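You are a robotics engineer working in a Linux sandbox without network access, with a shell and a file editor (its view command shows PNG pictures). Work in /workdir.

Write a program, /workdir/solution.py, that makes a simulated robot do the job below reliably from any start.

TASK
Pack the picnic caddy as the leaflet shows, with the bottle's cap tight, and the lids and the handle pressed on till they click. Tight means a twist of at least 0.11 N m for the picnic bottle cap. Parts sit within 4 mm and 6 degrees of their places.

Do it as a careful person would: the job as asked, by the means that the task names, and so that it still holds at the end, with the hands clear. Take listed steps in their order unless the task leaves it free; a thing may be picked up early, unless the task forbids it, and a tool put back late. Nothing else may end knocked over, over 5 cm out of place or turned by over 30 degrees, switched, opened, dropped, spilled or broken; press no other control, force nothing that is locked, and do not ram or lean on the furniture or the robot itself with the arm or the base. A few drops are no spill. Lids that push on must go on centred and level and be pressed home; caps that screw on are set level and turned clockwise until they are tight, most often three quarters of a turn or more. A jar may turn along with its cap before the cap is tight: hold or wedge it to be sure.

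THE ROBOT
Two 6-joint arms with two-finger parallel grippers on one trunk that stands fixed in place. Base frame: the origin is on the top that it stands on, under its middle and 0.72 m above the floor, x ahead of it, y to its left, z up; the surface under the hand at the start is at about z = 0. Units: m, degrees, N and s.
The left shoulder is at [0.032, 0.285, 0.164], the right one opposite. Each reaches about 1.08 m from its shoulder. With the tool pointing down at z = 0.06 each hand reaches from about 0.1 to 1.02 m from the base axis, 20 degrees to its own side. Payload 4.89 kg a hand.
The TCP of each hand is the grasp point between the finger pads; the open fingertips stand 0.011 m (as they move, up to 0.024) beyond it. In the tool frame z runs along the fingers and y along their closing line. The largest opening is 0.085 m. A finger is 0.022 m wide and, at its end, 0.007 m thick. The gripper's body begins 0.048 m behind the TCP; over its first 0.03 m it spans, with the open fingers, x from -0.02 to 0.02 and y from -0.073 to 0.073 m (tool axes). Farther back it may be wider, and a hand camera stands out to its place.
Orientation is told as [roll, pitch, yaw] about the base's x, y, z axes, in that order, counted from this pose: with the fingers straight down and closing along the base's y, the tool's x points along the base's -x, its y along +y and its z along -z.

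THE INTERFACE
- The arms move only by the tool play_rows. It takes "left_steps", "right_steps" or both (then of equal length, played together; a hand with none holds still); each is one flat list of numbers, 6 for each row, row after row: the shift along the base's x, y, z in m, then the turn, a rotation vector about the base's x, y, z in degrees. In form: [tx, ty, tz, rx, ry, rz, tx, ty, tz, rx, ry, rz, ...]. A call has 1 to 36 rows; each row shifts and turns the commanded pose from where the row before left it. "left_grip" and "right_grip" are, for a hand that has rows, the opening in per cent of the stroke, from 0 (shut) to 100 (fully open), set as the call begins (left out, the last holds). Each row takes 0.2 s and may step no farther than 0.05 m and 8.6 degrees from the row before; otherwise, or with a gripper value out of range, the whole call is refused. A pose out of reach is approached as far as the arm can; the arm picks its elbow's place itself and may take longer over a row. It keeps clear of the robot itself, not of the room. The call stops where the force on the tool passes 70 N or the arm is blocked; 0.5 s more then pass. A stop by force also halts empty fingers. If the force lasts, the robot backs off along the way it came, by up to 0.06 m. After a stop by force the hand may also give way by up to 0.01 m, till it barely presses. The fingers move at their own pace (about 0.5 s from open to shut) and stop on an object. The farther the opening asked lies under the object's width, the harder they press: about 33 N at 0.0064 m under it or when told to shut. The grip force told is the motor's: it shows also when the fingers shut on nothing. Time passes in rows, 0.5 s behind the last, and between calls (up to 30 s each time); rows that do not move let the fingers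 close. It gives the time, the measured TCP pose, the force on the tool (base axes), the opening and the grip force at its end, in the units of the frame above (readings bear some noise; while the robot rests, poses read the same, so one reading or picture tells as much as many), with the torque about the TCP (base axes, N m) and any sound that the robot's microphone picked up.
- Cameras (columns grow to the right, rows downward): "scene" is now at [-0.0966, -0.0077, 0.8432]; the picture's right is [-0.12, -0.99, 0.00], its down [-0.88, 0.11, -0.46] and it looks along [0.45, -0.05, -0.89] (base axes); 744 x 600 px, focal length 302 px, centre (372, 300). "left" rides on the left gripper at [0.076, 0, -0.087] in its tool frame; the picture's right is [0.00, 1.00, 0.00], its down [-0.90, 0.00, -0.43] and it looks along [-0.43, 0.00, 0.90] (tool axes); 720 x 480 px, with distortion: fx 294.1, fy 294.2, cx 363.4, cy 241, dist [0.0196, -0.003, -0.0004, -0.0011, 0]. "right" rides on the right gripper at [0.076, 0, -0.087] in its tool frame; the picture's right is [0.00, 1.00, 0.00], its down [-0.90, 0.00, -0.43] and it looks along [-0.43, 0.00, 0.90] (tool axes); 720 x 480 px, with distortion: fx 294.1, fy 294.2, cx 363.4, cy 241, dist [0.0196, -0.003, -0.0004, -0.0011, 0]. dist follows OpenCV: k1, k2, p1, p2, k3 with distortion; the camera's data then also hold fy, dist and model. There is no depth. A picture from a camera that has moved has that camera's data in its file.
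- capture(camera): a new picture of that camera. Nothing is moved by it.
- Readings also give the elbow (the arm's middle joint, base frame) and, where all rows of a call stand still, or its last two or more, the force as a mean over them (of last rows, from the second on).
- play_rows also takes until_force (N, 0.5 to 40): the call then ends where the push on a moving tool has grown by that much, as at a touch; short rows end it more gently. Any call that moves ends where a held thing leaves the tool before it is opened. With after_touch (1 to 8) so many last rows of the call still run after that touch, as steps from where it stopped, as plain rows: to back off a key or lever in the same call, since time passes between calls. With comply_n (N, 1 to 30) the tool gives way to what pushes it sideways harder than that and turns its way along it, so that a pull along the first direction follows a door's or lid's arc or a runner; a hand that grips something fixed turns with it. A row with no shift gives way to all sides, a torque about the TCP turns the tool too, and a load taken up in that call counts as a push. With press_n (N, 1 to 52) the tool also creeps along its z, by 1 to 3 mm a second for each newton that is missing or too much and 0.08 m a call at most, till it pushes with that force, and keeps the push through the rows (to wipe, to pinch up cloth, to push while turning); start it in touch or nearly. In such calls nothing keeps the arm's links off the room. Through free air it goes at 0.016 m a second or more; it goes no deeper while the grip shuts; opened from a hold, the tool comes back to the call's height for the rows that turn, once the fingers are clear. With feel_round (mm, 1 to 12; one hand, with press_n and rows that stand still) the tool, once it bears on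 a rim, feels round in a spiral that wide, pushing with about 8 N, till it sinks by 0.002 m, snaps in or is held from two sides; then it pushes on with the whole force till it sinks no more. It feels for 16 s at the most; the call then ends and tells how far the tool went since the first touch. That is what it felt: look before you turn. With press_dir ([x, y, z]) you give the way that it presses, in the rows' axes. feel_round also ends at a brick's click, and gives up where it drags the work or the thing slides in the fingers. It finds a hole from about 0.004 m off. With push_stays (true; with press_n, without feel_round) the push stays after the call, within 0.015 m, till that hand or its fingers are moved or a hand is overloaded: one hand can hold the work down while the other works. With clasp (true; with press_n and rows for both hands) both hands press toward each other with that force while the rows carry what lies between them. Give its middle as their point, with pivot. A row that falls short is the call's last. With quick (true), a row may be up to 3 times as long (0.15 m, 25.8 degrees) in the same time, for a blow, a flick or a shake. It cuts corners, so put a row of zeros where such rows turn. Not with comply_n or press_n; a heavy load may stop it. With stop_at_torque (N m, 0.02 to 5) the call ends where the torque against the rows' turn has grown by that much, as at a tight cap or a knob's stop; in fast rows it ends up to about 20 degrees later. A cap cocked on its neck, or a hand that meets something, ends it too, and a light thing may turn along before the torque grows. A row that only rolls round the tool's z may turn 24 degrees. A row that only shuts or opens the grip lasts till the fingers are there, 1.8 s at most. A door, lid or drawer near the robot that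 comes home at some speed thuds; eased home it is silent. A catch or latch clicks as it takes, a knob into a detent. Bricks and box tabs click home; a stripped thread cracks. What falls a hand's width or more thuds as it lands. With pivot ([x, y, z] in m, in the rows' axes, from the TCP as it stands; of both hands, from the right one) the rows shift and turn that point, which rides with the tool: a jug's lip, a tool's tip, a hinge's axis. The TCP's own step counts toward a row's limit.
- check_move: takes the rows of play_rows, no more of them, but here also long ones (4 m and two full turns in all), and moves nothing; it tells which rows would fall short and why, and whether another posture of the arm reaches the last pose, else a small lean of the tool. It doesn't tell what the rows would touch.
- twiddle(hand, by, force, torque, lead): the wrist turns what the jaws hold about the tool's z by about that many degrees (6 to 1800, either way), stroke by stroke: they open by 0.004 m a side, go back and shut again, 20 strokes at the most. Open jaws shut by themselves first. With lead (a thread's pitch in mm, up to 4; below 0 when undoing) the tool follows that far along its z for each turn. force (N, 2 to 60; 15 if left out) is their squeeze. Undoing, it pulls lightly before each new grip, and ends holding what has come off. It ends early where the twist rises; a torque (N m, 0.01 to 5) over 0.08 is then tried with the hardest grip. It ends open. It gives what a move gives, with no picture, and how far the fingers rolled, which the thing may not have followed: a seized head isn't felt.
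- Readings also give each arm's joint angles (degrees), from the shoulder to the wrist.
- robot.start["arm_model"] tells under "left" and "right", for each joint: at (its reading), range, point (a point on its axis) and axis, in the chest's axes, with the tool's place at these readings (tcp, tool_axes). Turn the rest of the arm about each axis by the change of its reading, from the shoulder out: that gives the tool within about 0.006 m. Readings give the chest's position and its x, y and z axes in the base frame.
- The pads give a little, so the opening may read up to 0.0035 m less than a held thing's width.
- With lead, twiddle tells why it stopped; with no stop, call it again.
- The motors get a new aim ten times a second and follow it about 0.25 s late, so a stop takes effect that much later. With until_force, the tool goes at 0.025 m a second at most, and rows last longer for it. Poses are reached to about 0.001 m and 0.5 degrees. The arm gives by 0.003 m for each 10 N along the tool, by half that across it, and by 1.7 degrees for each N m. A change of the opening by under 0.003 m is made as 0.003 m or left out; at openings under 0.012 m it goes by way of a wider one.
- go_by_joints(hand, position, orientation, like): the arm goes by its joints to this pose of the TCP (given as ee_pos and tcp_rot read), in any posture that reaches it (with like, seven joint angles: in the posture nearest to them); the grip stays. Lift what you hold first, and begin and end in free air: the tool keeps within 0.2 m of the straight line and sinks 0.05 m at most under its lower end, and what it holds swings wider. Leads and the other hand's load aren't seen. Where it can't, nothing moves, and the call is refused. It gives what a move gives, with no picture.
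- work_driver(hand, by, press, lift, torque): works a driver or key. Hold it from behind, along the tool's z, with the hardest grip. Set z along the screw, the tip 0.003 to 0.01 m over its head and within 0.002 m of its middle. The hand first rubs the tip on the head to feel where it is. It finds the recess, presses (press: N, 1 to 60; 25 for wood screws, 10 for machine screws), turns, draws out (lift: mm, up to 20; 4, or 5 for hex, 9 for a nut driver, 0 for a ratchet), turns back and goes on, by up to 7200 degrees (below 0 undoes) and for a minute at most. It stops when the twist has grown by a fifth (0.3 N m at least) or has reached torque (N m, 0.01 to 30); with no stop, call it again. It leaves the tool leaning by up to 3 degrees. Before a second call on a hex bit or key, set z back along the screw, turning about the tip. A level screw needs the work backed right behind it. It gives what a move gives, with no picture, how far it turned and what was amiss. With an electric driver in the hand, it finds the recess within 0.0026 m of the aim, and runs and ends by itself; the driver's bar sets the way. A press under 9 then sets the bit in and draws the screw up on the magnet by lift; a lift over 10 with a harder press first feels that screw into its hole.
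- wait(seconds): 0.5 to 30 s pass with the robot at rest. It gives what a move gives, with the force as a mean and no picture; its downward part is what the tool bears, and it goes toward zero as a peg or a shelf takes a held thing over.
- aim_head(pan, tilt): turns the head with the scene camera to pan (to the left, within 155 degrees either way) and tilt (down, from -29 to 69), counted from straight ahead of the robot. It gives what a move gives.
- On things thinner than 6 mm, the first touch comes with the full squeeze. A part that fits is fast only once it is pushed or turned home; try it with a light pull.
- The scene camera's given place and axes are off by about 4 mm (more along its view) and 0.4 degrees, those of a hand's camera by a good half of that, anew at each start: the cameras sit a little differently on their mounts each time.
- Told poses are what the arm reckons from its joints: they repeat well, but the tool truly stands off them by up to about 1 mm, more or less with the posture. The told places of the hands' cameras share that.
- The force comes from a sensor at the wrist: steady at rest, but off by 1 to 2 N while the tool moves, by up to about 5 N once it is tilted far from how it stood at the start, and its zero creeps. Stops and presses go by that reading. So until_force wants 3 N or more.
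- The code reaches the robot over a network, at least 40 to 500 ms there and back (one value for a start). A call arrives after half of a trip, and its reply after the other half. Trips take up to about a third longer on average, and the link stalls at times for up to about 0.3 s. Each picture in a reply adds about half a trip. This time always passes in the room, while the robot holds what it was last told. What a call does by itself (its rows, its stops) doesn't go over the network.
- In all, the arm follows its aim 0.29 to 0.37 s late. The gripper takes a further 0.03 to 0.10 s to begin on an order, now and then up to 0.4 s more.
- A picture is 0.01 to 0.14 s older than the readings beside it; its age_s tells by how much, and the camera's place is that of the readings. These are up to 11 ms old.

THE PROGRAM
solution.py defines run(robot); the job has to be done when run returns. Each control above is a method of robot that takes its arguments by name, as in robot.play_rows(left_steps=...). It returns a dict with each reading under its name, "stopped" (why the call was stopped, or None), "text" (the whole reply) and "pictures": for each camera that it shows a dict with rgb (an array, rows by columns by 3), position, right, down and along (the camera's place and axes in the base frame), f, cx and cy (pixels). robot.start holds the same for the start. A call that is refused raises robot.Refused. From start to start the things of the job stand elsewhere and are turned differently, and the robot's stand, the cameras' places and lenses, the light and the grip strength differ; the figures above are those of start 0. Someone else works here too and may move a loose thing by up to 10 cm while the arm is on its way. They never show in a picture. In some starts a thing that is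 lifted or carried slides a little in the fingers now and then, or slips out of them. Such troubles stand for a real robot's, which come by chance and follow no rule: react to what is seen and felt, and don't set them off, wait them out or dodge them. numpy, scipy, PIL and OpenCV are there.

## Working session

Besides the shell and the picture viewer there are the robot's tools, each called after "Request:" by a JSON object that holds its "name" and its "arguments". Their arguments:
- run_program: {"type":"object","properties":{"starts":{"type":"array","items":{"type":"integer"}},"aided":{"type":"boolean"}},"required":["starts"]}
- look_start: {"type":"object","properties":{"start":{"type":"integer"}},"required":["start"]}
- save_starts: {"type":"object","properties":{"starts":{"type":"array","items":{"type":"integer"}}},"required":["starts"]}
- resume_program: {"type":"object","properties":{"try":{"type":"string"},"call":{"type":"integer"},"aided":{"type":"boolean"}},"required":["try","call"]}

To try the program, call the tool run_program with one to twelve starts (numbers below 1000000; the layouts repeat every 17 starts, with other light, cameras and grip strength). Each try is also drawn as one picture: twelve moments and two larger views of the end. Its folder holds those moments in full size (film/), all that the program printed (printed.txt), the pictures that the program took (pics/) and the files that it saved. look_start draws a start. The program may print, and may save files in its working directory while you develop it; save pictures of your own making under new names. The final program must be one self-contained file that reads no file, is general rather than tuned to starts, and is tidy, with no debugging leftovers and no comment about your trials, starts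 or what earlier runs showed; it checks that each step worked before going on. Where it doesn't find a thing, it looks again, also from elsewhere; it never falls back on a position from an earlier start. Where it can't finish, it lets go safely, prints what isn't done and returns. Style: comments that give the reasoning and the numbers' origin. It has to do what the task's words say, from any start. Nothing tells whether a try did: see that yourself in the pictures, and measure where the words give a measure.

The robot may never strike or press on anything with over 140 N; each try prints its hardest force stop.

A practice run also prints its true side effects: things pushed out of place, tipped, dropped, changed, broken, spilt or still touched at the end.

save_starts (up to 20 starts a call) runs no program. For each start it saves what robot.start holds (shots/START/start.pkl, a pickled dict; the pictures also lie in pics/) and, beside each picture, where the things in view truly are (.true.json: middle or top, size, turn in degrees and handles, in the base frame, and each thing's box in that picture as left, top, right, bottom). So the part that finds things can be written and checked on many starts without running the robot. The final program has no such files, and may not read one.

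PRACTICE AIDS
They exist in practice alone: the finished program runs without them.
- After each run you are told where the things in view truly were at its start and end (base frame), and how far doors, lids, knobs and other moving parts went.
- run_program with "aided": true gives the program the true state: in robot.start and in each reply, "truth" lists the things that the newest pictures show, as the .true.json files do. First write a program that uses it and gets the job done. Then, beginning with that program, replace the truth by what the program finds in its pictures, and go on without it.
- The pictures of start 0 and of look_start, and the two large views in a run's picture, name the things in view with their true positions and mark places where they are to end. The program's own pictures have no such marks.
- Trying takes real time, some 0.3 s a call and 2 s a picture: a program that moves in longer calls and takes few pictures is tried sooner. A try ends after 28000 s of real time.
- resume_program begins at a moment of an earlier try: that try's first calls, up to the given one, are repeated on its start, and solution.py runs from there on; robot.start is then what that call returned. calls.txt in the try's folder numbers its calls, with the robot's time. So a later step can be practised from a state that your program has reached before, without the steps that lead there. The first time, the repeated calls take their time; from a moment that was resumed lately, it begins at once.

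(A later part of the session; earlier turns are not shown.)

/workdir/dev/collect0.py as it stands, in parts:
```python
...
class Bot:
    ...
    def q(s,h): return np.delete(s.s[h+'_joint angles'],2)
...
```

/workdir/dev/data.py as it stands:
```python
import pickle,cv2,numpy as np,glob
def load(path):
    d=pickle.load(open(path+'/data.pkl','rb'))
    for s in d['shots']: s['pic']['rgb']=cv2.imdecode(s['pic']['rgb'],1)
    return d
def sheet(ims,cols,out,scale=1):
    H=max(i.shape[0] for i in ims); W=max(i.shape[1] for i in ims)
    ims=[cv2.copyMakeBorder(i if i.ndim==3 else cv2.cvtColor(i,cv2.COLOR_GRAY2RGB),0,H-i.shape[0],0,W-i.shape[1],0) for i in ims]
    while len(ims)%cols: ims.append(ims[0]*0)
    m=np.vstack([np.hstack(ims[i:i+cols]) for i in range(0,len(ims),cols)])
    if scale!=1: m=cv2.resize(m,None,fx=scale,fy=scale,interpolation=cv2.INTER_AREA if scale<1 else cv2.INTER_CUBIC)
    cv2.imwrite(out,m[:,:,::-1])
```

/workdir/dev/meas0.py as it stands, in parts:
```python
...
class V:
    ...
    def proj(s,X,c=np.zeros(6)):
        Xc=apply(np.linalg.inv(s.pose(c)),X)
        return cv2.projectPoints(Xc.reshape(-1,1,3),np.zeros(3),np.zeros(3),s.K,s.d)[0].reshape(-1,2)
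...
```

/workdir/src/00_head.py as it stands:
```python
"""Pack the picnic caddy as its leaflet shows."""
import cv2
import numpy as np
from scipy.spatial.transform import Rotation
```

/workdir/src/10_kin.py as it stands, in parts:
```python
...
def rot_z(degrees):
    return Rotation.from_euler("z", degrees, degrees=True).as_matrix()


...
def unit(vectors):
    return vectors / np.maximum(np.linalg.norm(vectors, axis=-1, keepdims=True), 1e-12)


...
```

View /tmp/a.png

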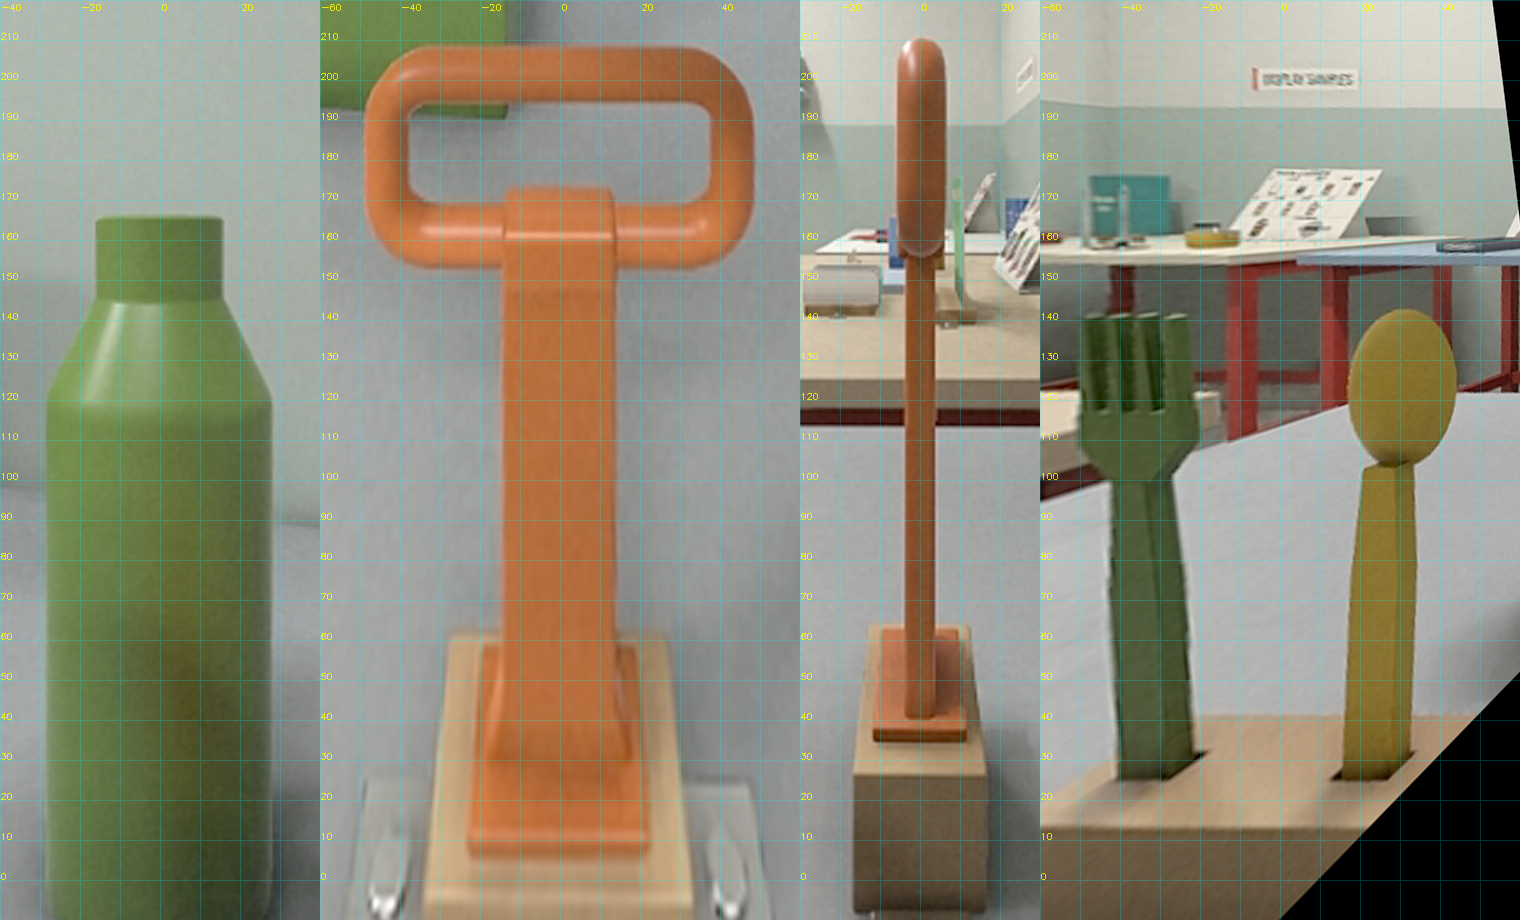

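View /tmp/b.png

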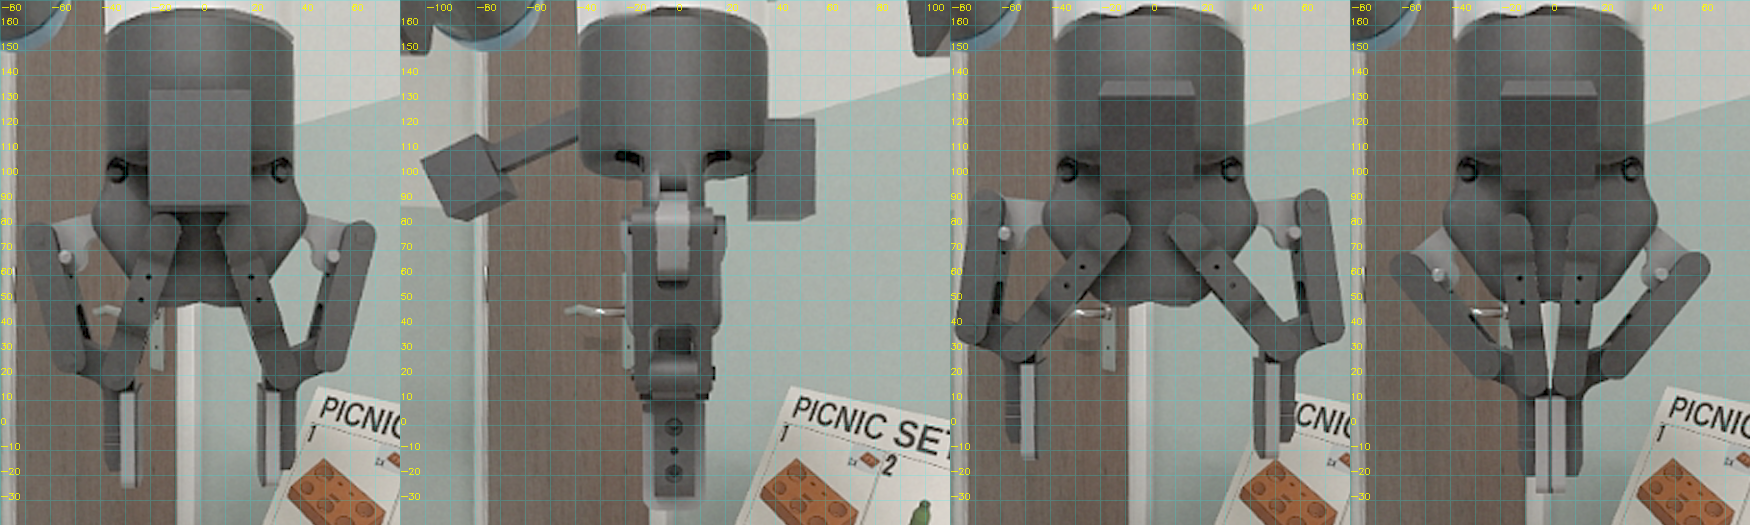

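```bash
cd /workdir
cat > dev/run_servo.py <<'E'
def run(robot):
    b=Bot(robot); h='right'
    def go(rows,tag):
        p0=np.array(b.s[h+'_ee_pos']); t0=b.s['time_s']
        b.s=robot.play_rows(right_steps=[float(x) for x in np.ravel(rows)])
        print(tag,np.round((np.array(b.s[h+'_ee_pos'])-ref)*1000,1),b.s[h+'_tcp_rot'],b.s[h+'_force'],round(b.s['time_s']-t0,1))
    ref=np.array(b.s[h+'_ee_pos'])
    go([[-0.03,0.02,0,0,0,5]]*4,'move'); ref=ref+[-0.12,0.08,0]
    for i in range(3): go([[0]*6],'zero')
    for i in range(4): go([[0.0003,0,0,0,0,0]],'+.3x')
    for i in range(4): go([[-0.0003,0,0,0,0,0]],'-.3x')
    for i in range(3): go([[0,0.0003,0,0,0,0]],'+.3y')
    for i in range(3): go([[0,-0.0003,0,0,0,0]],'-.3y')
    for i in range(2): go([[0,0,0,0.2,0,0]],'+.2rx')
    for i in range(2): go([[0,0,0,-0.2,0,0]],'-.2rx')
    for k in range(2):
        go([[0,0,-0.02,0,0,0]]*3,'down fast'); go([[0,0,0.02,0,0,0]]*3,'up fast')
        go([[0,0,-0.004,0,0,0]]*5,'down slow'); go([[0,0,0.004,0,0,0]]*5,'up slow')
        go([[0.02,0,0,0,0,0]]*3,'fwd'); go([[-0.02,0,0,0,0,0]]*3,'back')
        go([[0,0.02,0,0,0,0]]*3,'left'); go([[0,-0.02,0,0,0,0]]*3,'right')
    go([[0]*6]*10,'zero10')
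E
cat src/00_head.py src/10_kin.py dev/collect0.py dev/run_servo.py > solution.py
```

```text
(no output)
```

Request:
{"name": "run_program", "arguments": {"starts": [10]}}

```text
start 10: the program ran to its end; ended at 53 s after 39 calls; force stops 0; side effects: none; picture: runs/008_start10/film.png
truly, at the start (base frame, m): picnic caddy middle [0.358, -0.075, 0.018], turned -92.0 degrees; small picnic tub middle [0.387, 0.228, 0.025], turned -34.0 degrees; medium picnic tub middle [0.482, 0.13, 0.03], turned -119.0 degrees; large picnic tub middle [0.523, -0.037, 0.035], turned -144.0 degrees; picnic bottle middle [0.546, -0.255, 0.083], turned 149.0 degrees; picnic beaker middle [0.212, -0.019, 0.034], turned 170.0 degrees; picnic beaker middle [0.428, 0.387, 0.034], turned -22.0 degrees; picnic fork middle [0.282, -0.456, 0.074], turned -90.0 degrees; picnic spoon middle [0.278, -0.404, 0.073], turned -90.0 degrees; small tub lid middle [0.207, 0.125, 0.007], turned 13.0 degrees; medium tub lid middle [0.609, -0.116, 0.007], turned -169.0 degrees; large tub lid middle [0.301, 0.299, 0.007], turned 4.0 degrees; picnic bottle cap middle [0.637, -0.366, 0.011], turned -1.0 degrees; caddy handle middle [0.42, -0.45, 0.108], turned -90.0 degrees; leaflet middle [0.703, 0.165, 0.133], turned -94.0 degrees; picnic gift box middle [0.71, -0.6, 0.105], turned -86.0 degrees
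truly, at the end (base frame, m): picnic caddy middle [0.358, -0.075, 0.018], turned -92.0 degrees; small picnic tub middle [0.387, 0.228, 0.025], turned -34.0 degrees; medium picnic tub middle [0.482, 0.13, 0.03], turned -119.0 degrees; large picnic tub middle [0.523, -0.037, 0.035], turned -144.0 degrees; picnic bottle middle [0.546, -0.255, 0.083], turned 149.0 degrees; picnic beaker middle [0.212, -0.019, 0.034], turned 170.0 degrees; picnic beaker middle [0.428, 0.387, 0.034], turned -22.0 degrees; picnic fork middle [0.282, -0.456, 0.074], turned -90.0 degrees; picnic spoon middle [0.278, -0.404, 0.073], turned -90.0 degrees; small tub lid middle [0.207, 0.125, 0.007], turned 13.0 degrees; medium tub lid middle [0.609, -0.116, 0.007], turned -169.0 degrees; large tub lid middle [0.301, 0.299, 0.007], turned 4.0 degrees; picnic bottle cap middle [0.637, -0.366, 0.011], turned -1.0 degrees; caddy handle middle [0.42, -0.45, 0.108], turned -90.0 degrees; leaflet middle [0.703, 0.165, 0.133], turned -94.0 degrees
move [-120.4   80.1   -0.2] [-0.3, 0.0, 20.2] [0.1, -0.3, 0.4] 1.6
zero [ 0.1 -0.1 -0.2] [-0.1, 0.1, 20.1] [0.2, -0.3, 0.6] 1.1
zero [ 0.  -0.1 -0.1] [-0.1, 0.1, 20.1] [0.3, -0.2, 0.5] 1.1
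zero [ 0.  -0.1 -0.2] [-0.1, 0.1, 20.1] [0.3, -0.5, 0.6] 1.0
+.3x [ 0.  -0.1 -0.1] [-0.1, 0.1, 20.1] [0.2, -0.4, 0.7] 1.1
+.3x [ 0.  -0.1 -0.2] [-0.1, 0.1, 20.1] [0.2, -0.4, 0.7] 1.1
+.3x [ 1.1 -0.2 -0.4] [-0.1, 0.1, 20.1] [0.5, 0.0, 0.6] 1.1
+.3x [ 1.  -0.2 -0.4] [-0.1, 0.1, 20.1] [0.7, 0.1, 0.7] 1.1
-.3x [ 1.  -0.2 -0.4] [-0.1, 0.1, 20.1] [0.4, 0.2, 0.6] 1.0
-.3x [ 1.  -0.2 -0.4] [-0.1, 0.1, 20.1] [0.4, 0.1, 0.5] 1.1
-.3x [-0.2 -0.2 -0.3] [-0.1, 0.1, 20.1] [0.6, 0.0, 0.6] 1.1
-.3x [-0.2 -0.2 -0.3] [-0.1, 0.1, 20.1] [0.4, 0.1, 0.5] 1.1
+.3y [-0.2 -0.2 -0.3] [-0.1, 0.1, 20.1] [0.4, 0.1, 0.5] 1.1
+.3y [ 0.1  0.8 -0.3] [-0.1, 0.1, 20.1] [0.2, -0.5, 0.4] 1.0
+.3y [ 0.2  0.8 -0.3] [-0.1, 0.1, 20.1] [0.1, -0.3, 0.6] 1.1
-.3y [ 0.2  0.8 -0.3] [-0.1, 0.1, 20.1] [0.1, -0.4, 0.5] 1.1
-.3y [ 0.2  0.8 -0.3] [-0.1, 0.1, 20.1] [0.3, -0.6, 0.3] 1.1
-.3y [ 0.2 -0.2 -0.2] [-0.1, 0.1, 20.1] [0.6, 0.0, 0.5] 1.1
+.2rx [ 0.2 -0.3 -0.2] [0.3, -0.1, 20.1] [0.1, -0.1, 0.0] 1.1
+.2rx [ 0.1 -0.3 -0.2] [0.3, -0.1, 20.1] [0.0, 0.0, -0.2] 1.0
-.2rx [ 0.1 -0.3 -0.2] [0.3, -0.1, 20.1] [0.1, 0.0, 0.1] 1.1
-.2rx [ 0.1 -0.2 -0.2] [-0.1, 0.1, 20.1] [0.0, -0.3, 0.2] 1.1
down fast [  0.   -0.1 -60.2] [-0.1, 0.1, 20.1] [-0.1, 0.2, 0.6] 1.5
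up fast [-0.4 -0.1  0.1] [-0.1, 0.1, 20.1] [-0.2, 0.6, 0.1] 1.4
down slow [  0.2   0.1 -20. ] [-0.1, 0.1, 20.1] [-0.3, -0.1, 0.7] 1.9
up slow [ 0.1 -0.1  0. ] [-0.1, 0.1, 20.1] [-0.3, 0.2, -0.1] 1.9
fwd [60.3  0.   0.2] [-0.1, 0.2, 20.1] [-0.1, -0.1, 0.2] 1.5
back [-0.1 -0.1 -0.3] [-0.1, 0.0, 20.1] [0.2, 0.0, 0.4] 1.5
left [ 0.  60.7 -0.1] [-0.2, 0.2, 20.1] [-0.2, -0.4, 0.5] 1.5
right [-0.3  0.4 -0.1] [0.0, 0.1, 20.1] [0.0, 0.2, 0.7] 1.4
down fast [ -0.2  -0.3 -60. ] [-0.1, 0.1, 20.1] [0.2, 0.0, 0.2] 1.5
up fast [-0.6 -0.3  0.6] [-0.1, 0.1, 20.1] [0.2, 0.3, -0.3] 1.5
down slow [ -0.2  -0.1 -20.3] [-0.1, 0.1, 20.1] [-0.3, 0.1, 0.6] 1.9
up slow [-0.3 -0.5  0.2] [-0.1, 0.1, 20.1] [0.1, -0.1, 0.0] 1.9
fwd [60.3 -0.2  0.1] [-0.1, 0.2, 20.1] [-0.4, 0.0, 0.0] 1.4
back [-0.1  0.2  0. ] [-0.2, 0.0, 20.1] [0.4, 0.6, 0.1] 1.5
left [ 0.1 60.2 -0.1] [-0.2, 0.2, 20.1] [-0.1, -0.6, 0.4] 1.5
right [ 0.  -0.5 -0.3] [0.0, 0.1, 20.1] [-0.2, 0.5, 0.3] 1.5
zero10 [ 0.  -0.2 -0.3] [-0.1, 0.1, 20.1] [-0.4, 0.8, 0.2] 2.9
```

```bash
cd /workdir
cd dev; cat > col.py <<'E'
from meas0 import *
import collections
def balance(rgb):
    s=rgb[::4,::4].reshape(-1,3).astype(np.float32)+1
    m=(s.min(1)>55)&(s.max(1)/s.min(1)<1.35)&(s.max(1)<240)
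    return np.median(s[m],0)
C=collections.defaultdict(list)
for r in sorted(glob.glob('../runs/00[56]*')):
    d=load(r)
    for s in d['shots']:
        if s['tag']!='survey' or s['cam']=='scene': continue
        v=V(s['pic']); w=balance(v.rgb); im=cv2.GaussianBlur(v.rgb.astype(np.float32),(0,0),0.8)+1
        def add(n,X):
            X=np.array(X)
            if (X-v.T[:3,3])@v.T[:3,2]<0.05: return
            p=v.proj(X[None])[0]
            if 20<p[0]<700 and 5<p[1]<270: C[n].append(im[int(p[1]+.5),int(p[0]+.5)]/w)
        for t in s['truth']:
            n=t['name']; c=np.array(t['centre']); top=np.r_[c[:2],t['foot_top_z'][1]]; e=unit(np.r_[v.T[:2,3]-c[:2],0])
            if 'box' not in t: continue
            if 'lid' in n: add('lid',top)
            if 'cap' in n: add('cap',top)
            if 'beaker' in n: add('beaker',c+e*0.027+[0,0,0.012]); add('table',c*[1,1,0]+e*0.06)
            if n.endswith('tub'): add('tub',c+e*0.024)
            if n=='picnic bottle': add('bottle',c)
            if 'gift' in n: add('box',c)
            if 'fork' in n: add('fork',c)
            if 'spoon' in n: add('spoon',c+[0,0,0.048]); add('wood',[c[0],c[1]-0.026,0.029])
            if 'handle' in n: add('handle',c)
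            if 'caddy'==n[-5:]: add('caddy',top+rot_z(t['yaw'])@[0.04,0.01,0]); add('well',top+rot_z(t['yaw'])@[0.08,0.04,0])
            if 'leaflet' in n: add('leaflet',c*[1,1,0]+rot_z(t['yaw'])@[-0.17,-0.085,0.03])
np.set_printoptions(precision=2,suppress=True)
for n,v in C.items():
    v=np.array(v); q=lambda x:np.percentile(x,[3,15,50,85,97])
    print(f'{n:8s}{len(v):4d} R/G',q(np.log(v[:,0]/v[:,1])),'G/B',q(np.log(v[:,1]/v[:,2])),'G',q(v[:,1]))
E
python3 col.py
```

```text
(no output)
```

```bash
cd /workdir && ls -la . src dev runs && cat src/00_head.py src/10_kin.py
```

```text
.:
total 52
drwxr-xr-x  8 agent agent 4096 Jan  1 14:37 .
drwxr-xr-x 22 root  root  4096 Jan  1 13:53 ..
drwxr-xr-x  2 agent agent 4096 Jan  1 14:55 dev
-rw-r--r--  1 agent agent  514 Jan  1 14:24 mont.py
drwxr-xr-x  2 agent agent 4096 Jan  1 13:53 pics
drwxr-xr-x 25 agent agent 4096 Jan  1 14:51 runs
drwxr-xr-x 19 agent agent 4096 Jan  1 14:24 shots
-rw-r--r--  1 agent agent 9093 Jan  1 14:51 solution.py
drwxr-xr-x  2 agent agent 4096 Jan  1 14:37 src
drwxr-xr-x  3 agent agent 4096 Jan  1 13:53 start0

dev:
total 60
drwxr-xr-x 2 agent agent 4096 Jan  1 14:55 .
drwxr-xr-x 8 agent agent 4096 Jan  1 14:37 ..
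-rw-r--r-- 1 agent agent 1065 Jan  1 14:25 base0.py
-rw-r--r-- 1 agent agent 1853 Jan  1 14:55 col.py
-rw-r--r-- 1 agent agent 2133 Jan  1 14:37 collect0.py
-rw-r--r-- 1 agent agent  686 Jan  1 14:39 data.py
-rw-r--r-- 1 agent agent 1602 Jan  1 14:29 kin.py
-rw-r--r-- 1 agent agent  765 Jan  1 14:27 leaf.py
-rw-r--r-- 1 agent agent  563 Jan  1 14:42 look.py
-rw-r--r-- 1 agent agent 4268 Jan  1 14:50 meas0.py
-rw-r--r-- 1 agent agent 1536 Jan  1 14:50 meas1.py
-rw-r--r-- 1 agent agent 2006 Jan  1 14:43 run_close.py
-rw-r--r-- 1 agent agent 1162 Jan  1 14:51 run_servo.py
-rw-r--r-- 1 agent agent  726 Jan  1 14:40 run_survey.py

runs:
total 100
drwxr-xr-x 25 agent agent 4096 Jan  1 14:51 .
drwxr-xr-x  8 agent agent 4096 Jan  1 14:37 ..
drwxr-xr-x  3 agent agent 4096 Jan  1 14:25 002_start13
drwxr-xr-x  4 agent agent 4096 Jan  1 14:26 003_start0
drwxr-xr-x  4 agent agent 4096 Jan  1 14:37 004_start0
drwxr-xr-x  4 agent agent 4096 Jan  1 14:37 004_start12
drwxr-xr-x  4 agent agent 4096 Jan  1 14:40 005_start1
drwxr-xr-x  4 agent agent 4096 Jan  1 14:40 005_start2
drwxr-xr-x  4 agent agent 4096 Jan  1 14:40 005_start3
drwxr-xr-x  4 agent agent 4096 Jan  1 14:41 005_start4
drwxr-xr-x  4 agent agent 4096 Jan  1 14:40 005_start5
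drwxr-xr-x  4 agent agent 4096 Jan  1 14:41 005_start6
drwxr-xr-x  4 agent agent 4096 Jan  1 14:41 005_start7
drwxr-xr-x  4 agent agent 4096 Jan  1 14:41 005_start8
drwxr-xr-x  4 agent agent 4096 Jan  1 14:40 005_start9
drwxr-xr-x  4 agent agent 4096 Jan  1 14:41 006_start10
drwxr-xr-x  4 agent agent 4096 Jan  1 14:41 006_start11
drwxr-xr-x  4 agent agent 4096 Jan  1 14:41 006_start13
drwxr-xr-x  4 agent agent 4096 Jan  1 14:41 006_start14
drwxr-xr-x  4 agent agent 4096 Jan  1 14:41 006_start15
drwxr-xr-x  4 agent agent 4096 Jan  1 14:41 006_start16
drwxr-xr-x  4 agent agent 4096 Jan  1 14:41 006_start17
drwxr-xr-x  4 agent agent 4096 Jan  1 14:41 006_start29
drwxr-xr-x  4 agent agent 4096 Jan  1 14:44 007_start1
drwxr-xr-x  4 agent agent 4096 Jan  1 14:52 008_start10

src:
total 20
drwxr-xr-x 2 agent agent 4096 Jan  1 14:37 .
drwxr-xr-x 8 agent agent 4096 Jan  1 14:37 ..
-rw-r--r-- 1 agent agent  125 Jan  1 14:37 00_head.py
-rw-r--r-- 1 agent agent 5673 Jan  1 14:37 10_kin.py
"""Pack the picnic caddy as its leaflet shows."""
import cv2
import numpy as np
from scipy.spatial.transform import Rotation
# ======================================================================================
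# Arm geometry
# ======================================================================================
# Lengths are read off robot.start["arm_model"]. They are given for the right arm; the left
# one is its mirror image in y and has the same joint readings. Angles are in degrees.
ARM_BASE = np.array([0.06, -0.42, 0.164])  # where the first two joint axes cross
UPPER_ARM, FOREARM = 0.425, 0.392
SHOULDER_OUT, ELBOW_BACK, WRIST_OUT = 0.138, 0.131, 0.127  # steps along the second joint's axis
WRIST_DROP, WRIST_TO_TCP = 0.100, 0.2422
# The told ranges less a few degrees; the elbow and the fifth joint are also kept away from
# the stretched postures, in which the arm could not follow straight rows.
JOINT_LOW = np.array([-160.0, -80.0, 14.0, -55.0, 15.0, -171.0])
JOINT_HIGH = np.array([160.0, 105.0, 160.0, 260.0, 165.0, 171.0])
HANDS = ("left", "right")
OTHER = {"left": "right", "right": "left"}
MIRROR = {"left": np.array([1.0, -1.0, 1.0]), "right": np.ones(3)}
UP = np.array([0.0, 0.0, 1.0])
TOOL_DOWN = np.diag([-1.0, 1.0, -1.0])  # the tool's axes at roll = pitch = yaw = 0
STROKE = 0.085


def rot_z(degrees):
    return Rotation.from_euler("z", degrees, degrees=True).as_matrix()


def rot_y(degrees):
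    return Rotation.from_euler("y", degrees, degrees=True).as_matrix()


def frame(position=(0, 0, 0), axes=np.eye(3)):
    """A pose as a 4 x 4 matrix."""
    pose = np.eye(4)
    pose[:3, :3], pose[:3, 3] = axes, position
    return pose


def shifted(pose, shift):
    """The pose moved along the base's axes."""
    return frame(pose[:3, 3] + shift, pose[:3, :3])


def apply(pose, points):
    return np.asarray(points) @ pose[:3, :3].T + pose[:3, 3]


def yaw_of(pose):
    return np.degrees(np.arctan2(pose[1, 0], pose[0, 0]))


def lean_of(pose):
    """Angle between a part's axis and the vertical."""
    return np.degrees(np.arccos(np.clip(pose[2, 2], -1, 1)))


def wrap(degrees):
    return (degrees + 180.0) % 360.0 - 180.0


def unit(vectors):
    return vectors / np.maximum(np.linalg.norm(vectors, axis=-1, keepdims=True), 1e-12)


def arm_chain(hand, joints):
    """For rows of joint angles: the tool poses, and the links as capsules (ends, radii)."""
    q = np.radians(np.atleast_2d(joints))
    sin, cos = np.sin(q), np.cos(q)
    zero = np.zeros(len(q))
    ahead = np.stack([cos[:, 0], sin[:, 0], zero], 1)
    side = np.stack([-sin[:, 0], cos[:, 0], zero], 1)

    def leaning(angle):
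        return np.sin(angle)[:, None] * ahead + np.cos(angle)[:, None] * UP

    base = ARM_BASE + 0 * ahead
    shoulder = base + SHOULDER_OUT * side
    elbow = shoulder + UPPER_ARM * leaning(q[:, 1])
    forearm = elbow - ELBOW_BACK * side
    wrist1 = forearm + FOREARM * leaning(q[:, 1] + q[:, 2])
    wrist2 = wrist1 + WRIST_OUT * side
    pitch = q[:, 1] + q[:, 2] - q[:, 3]
    out = leaning(pitch + np.pi / 2)
    wrist3 = wrist2 + WRIST_DROP * out
    z = -sin[:, 4:5] * leaning(pitch) + cos[:, 4:5] * side
    x = -cos[:, 5:6] * out - sin[:, 5:6] * np.cross(z, out)
    mirror = MIRROR[hand]
    poses = np.tile(np.eye(4), (len(q), 1, 1))
    poses[:, :3, :3] = np.stack([x, np.cross(z, x), z], 2) * mirror[:, None] * mirror
    poses[:, :3, 3] = (wrist3 + WRIST_TO_TCP * z) * mirror
    links = [(base - 0.11 * UP, base + 0.02 * UP), (base, shoulder + 0.02 * side), (shoulder, elbow),
             (elbow + 0.02 * side, forearm), (forearm, wrist1), (wrist1 - 0.02 * side, wrist2),
             (wrist2 - 0.02 * out, wrist3), (wrist3 - 0.02 * z, wrist3 + 0.10 * z)]
    return poses, np.array(links).transpose(2, 0, 1, 3) * mirror


# Radii of the links in arm_chain's order (column, shoulder, upper arm, elbow, forearm and the
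# three wrist housings), measured in the cameras' pictures.
LINK_RADII = np.array([0.066, 0.062, 0.055, 0.062, 0.044, 0.042, 0.042, 0.042])


def solve_joints(hand, poses):
    """Joint angles (elbow up) for tool poses, and whether each is within reach and range."""
    poses = np.reshape(poses, (-1, 4, 4))
    mirror = MIRROR[hand]
    x, z = poses[:, :3, 0] * mirror, poses[:, :3, 2] * mirror
    wrist3 = poses[:, :3, 3] * mirror - WRIST_TO_TCP * z - ARM_BASE
    offset = SHOULDER_OUT - ELBOW_BACK + WRIST_OUT
    radius = np.hypot(wrist3[:, 0], wrist3[:, 1])
    q1 = np.arctan2(wrist3[:, 1], wrist3[:, 0]) - np.arcsin(offset / np.maximum(radius, offset))
    ahead = np.stack([np.cos(q1), np.sin(q1), 0 * q1], 1)
    side = np.cross(UP, ahead)
    q5 = np.arccos(np.clip((z * side).sum(1), -1, 1))
    pitch = np.arctan2(-(z * ahead).sum(1), -z[:, 2])
    out = np.cos(pitch)[:, None] * ahead - np.sin(pitch)[:, None] * UP
    wrist2 = wrist3 - WRIST_DROP * out
    far, high = (wrist2 * ahead).sum(1), wrist2[:, 2]
    bend = (far ** 2 + high ** 2 - UPPER_ARM ** 2 - FOREARM ** 2) / (2 * UPPER_ARM * FOREARM)
    q3 = np.arccos(np.clip(bend, -1, 1))
    q2 = np.arctan2(far, high) - np.arctan2(FOREARM * np.sin(q3), UPPER_ARM + FOREARM * np.cos(q3))
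    q6 = np.arctan2(-(x * np.cross(z, out)).sum(1), -(x * out).sum(1))
    joints = np.degrees(np.stack([q1, q2, q3, q2 + q3 - pitch, q5, q6], 1))
    joints[:, 0] = wrap(joints[:, 0])
    # Close to the first joint's axis a short step of the tool asks for a wide swing of the arm.
    reachable = (radius > offset + 0.03) & ((joints > JOINT_LOW) & (joints < JOINT_HIGH)).all(1)
    return joints, reachable


def tip_reach(opening):
    """How far the fingertips stand beyond the TCP. They swing on 57.5 mm links, which gives
    the told 11 mm when open and 24 mm when shut."""
    return np.sqrt(0.0575 ** 2 - (0.037 - (STROKE - opening) / 2) ** 2) - 0.033
```

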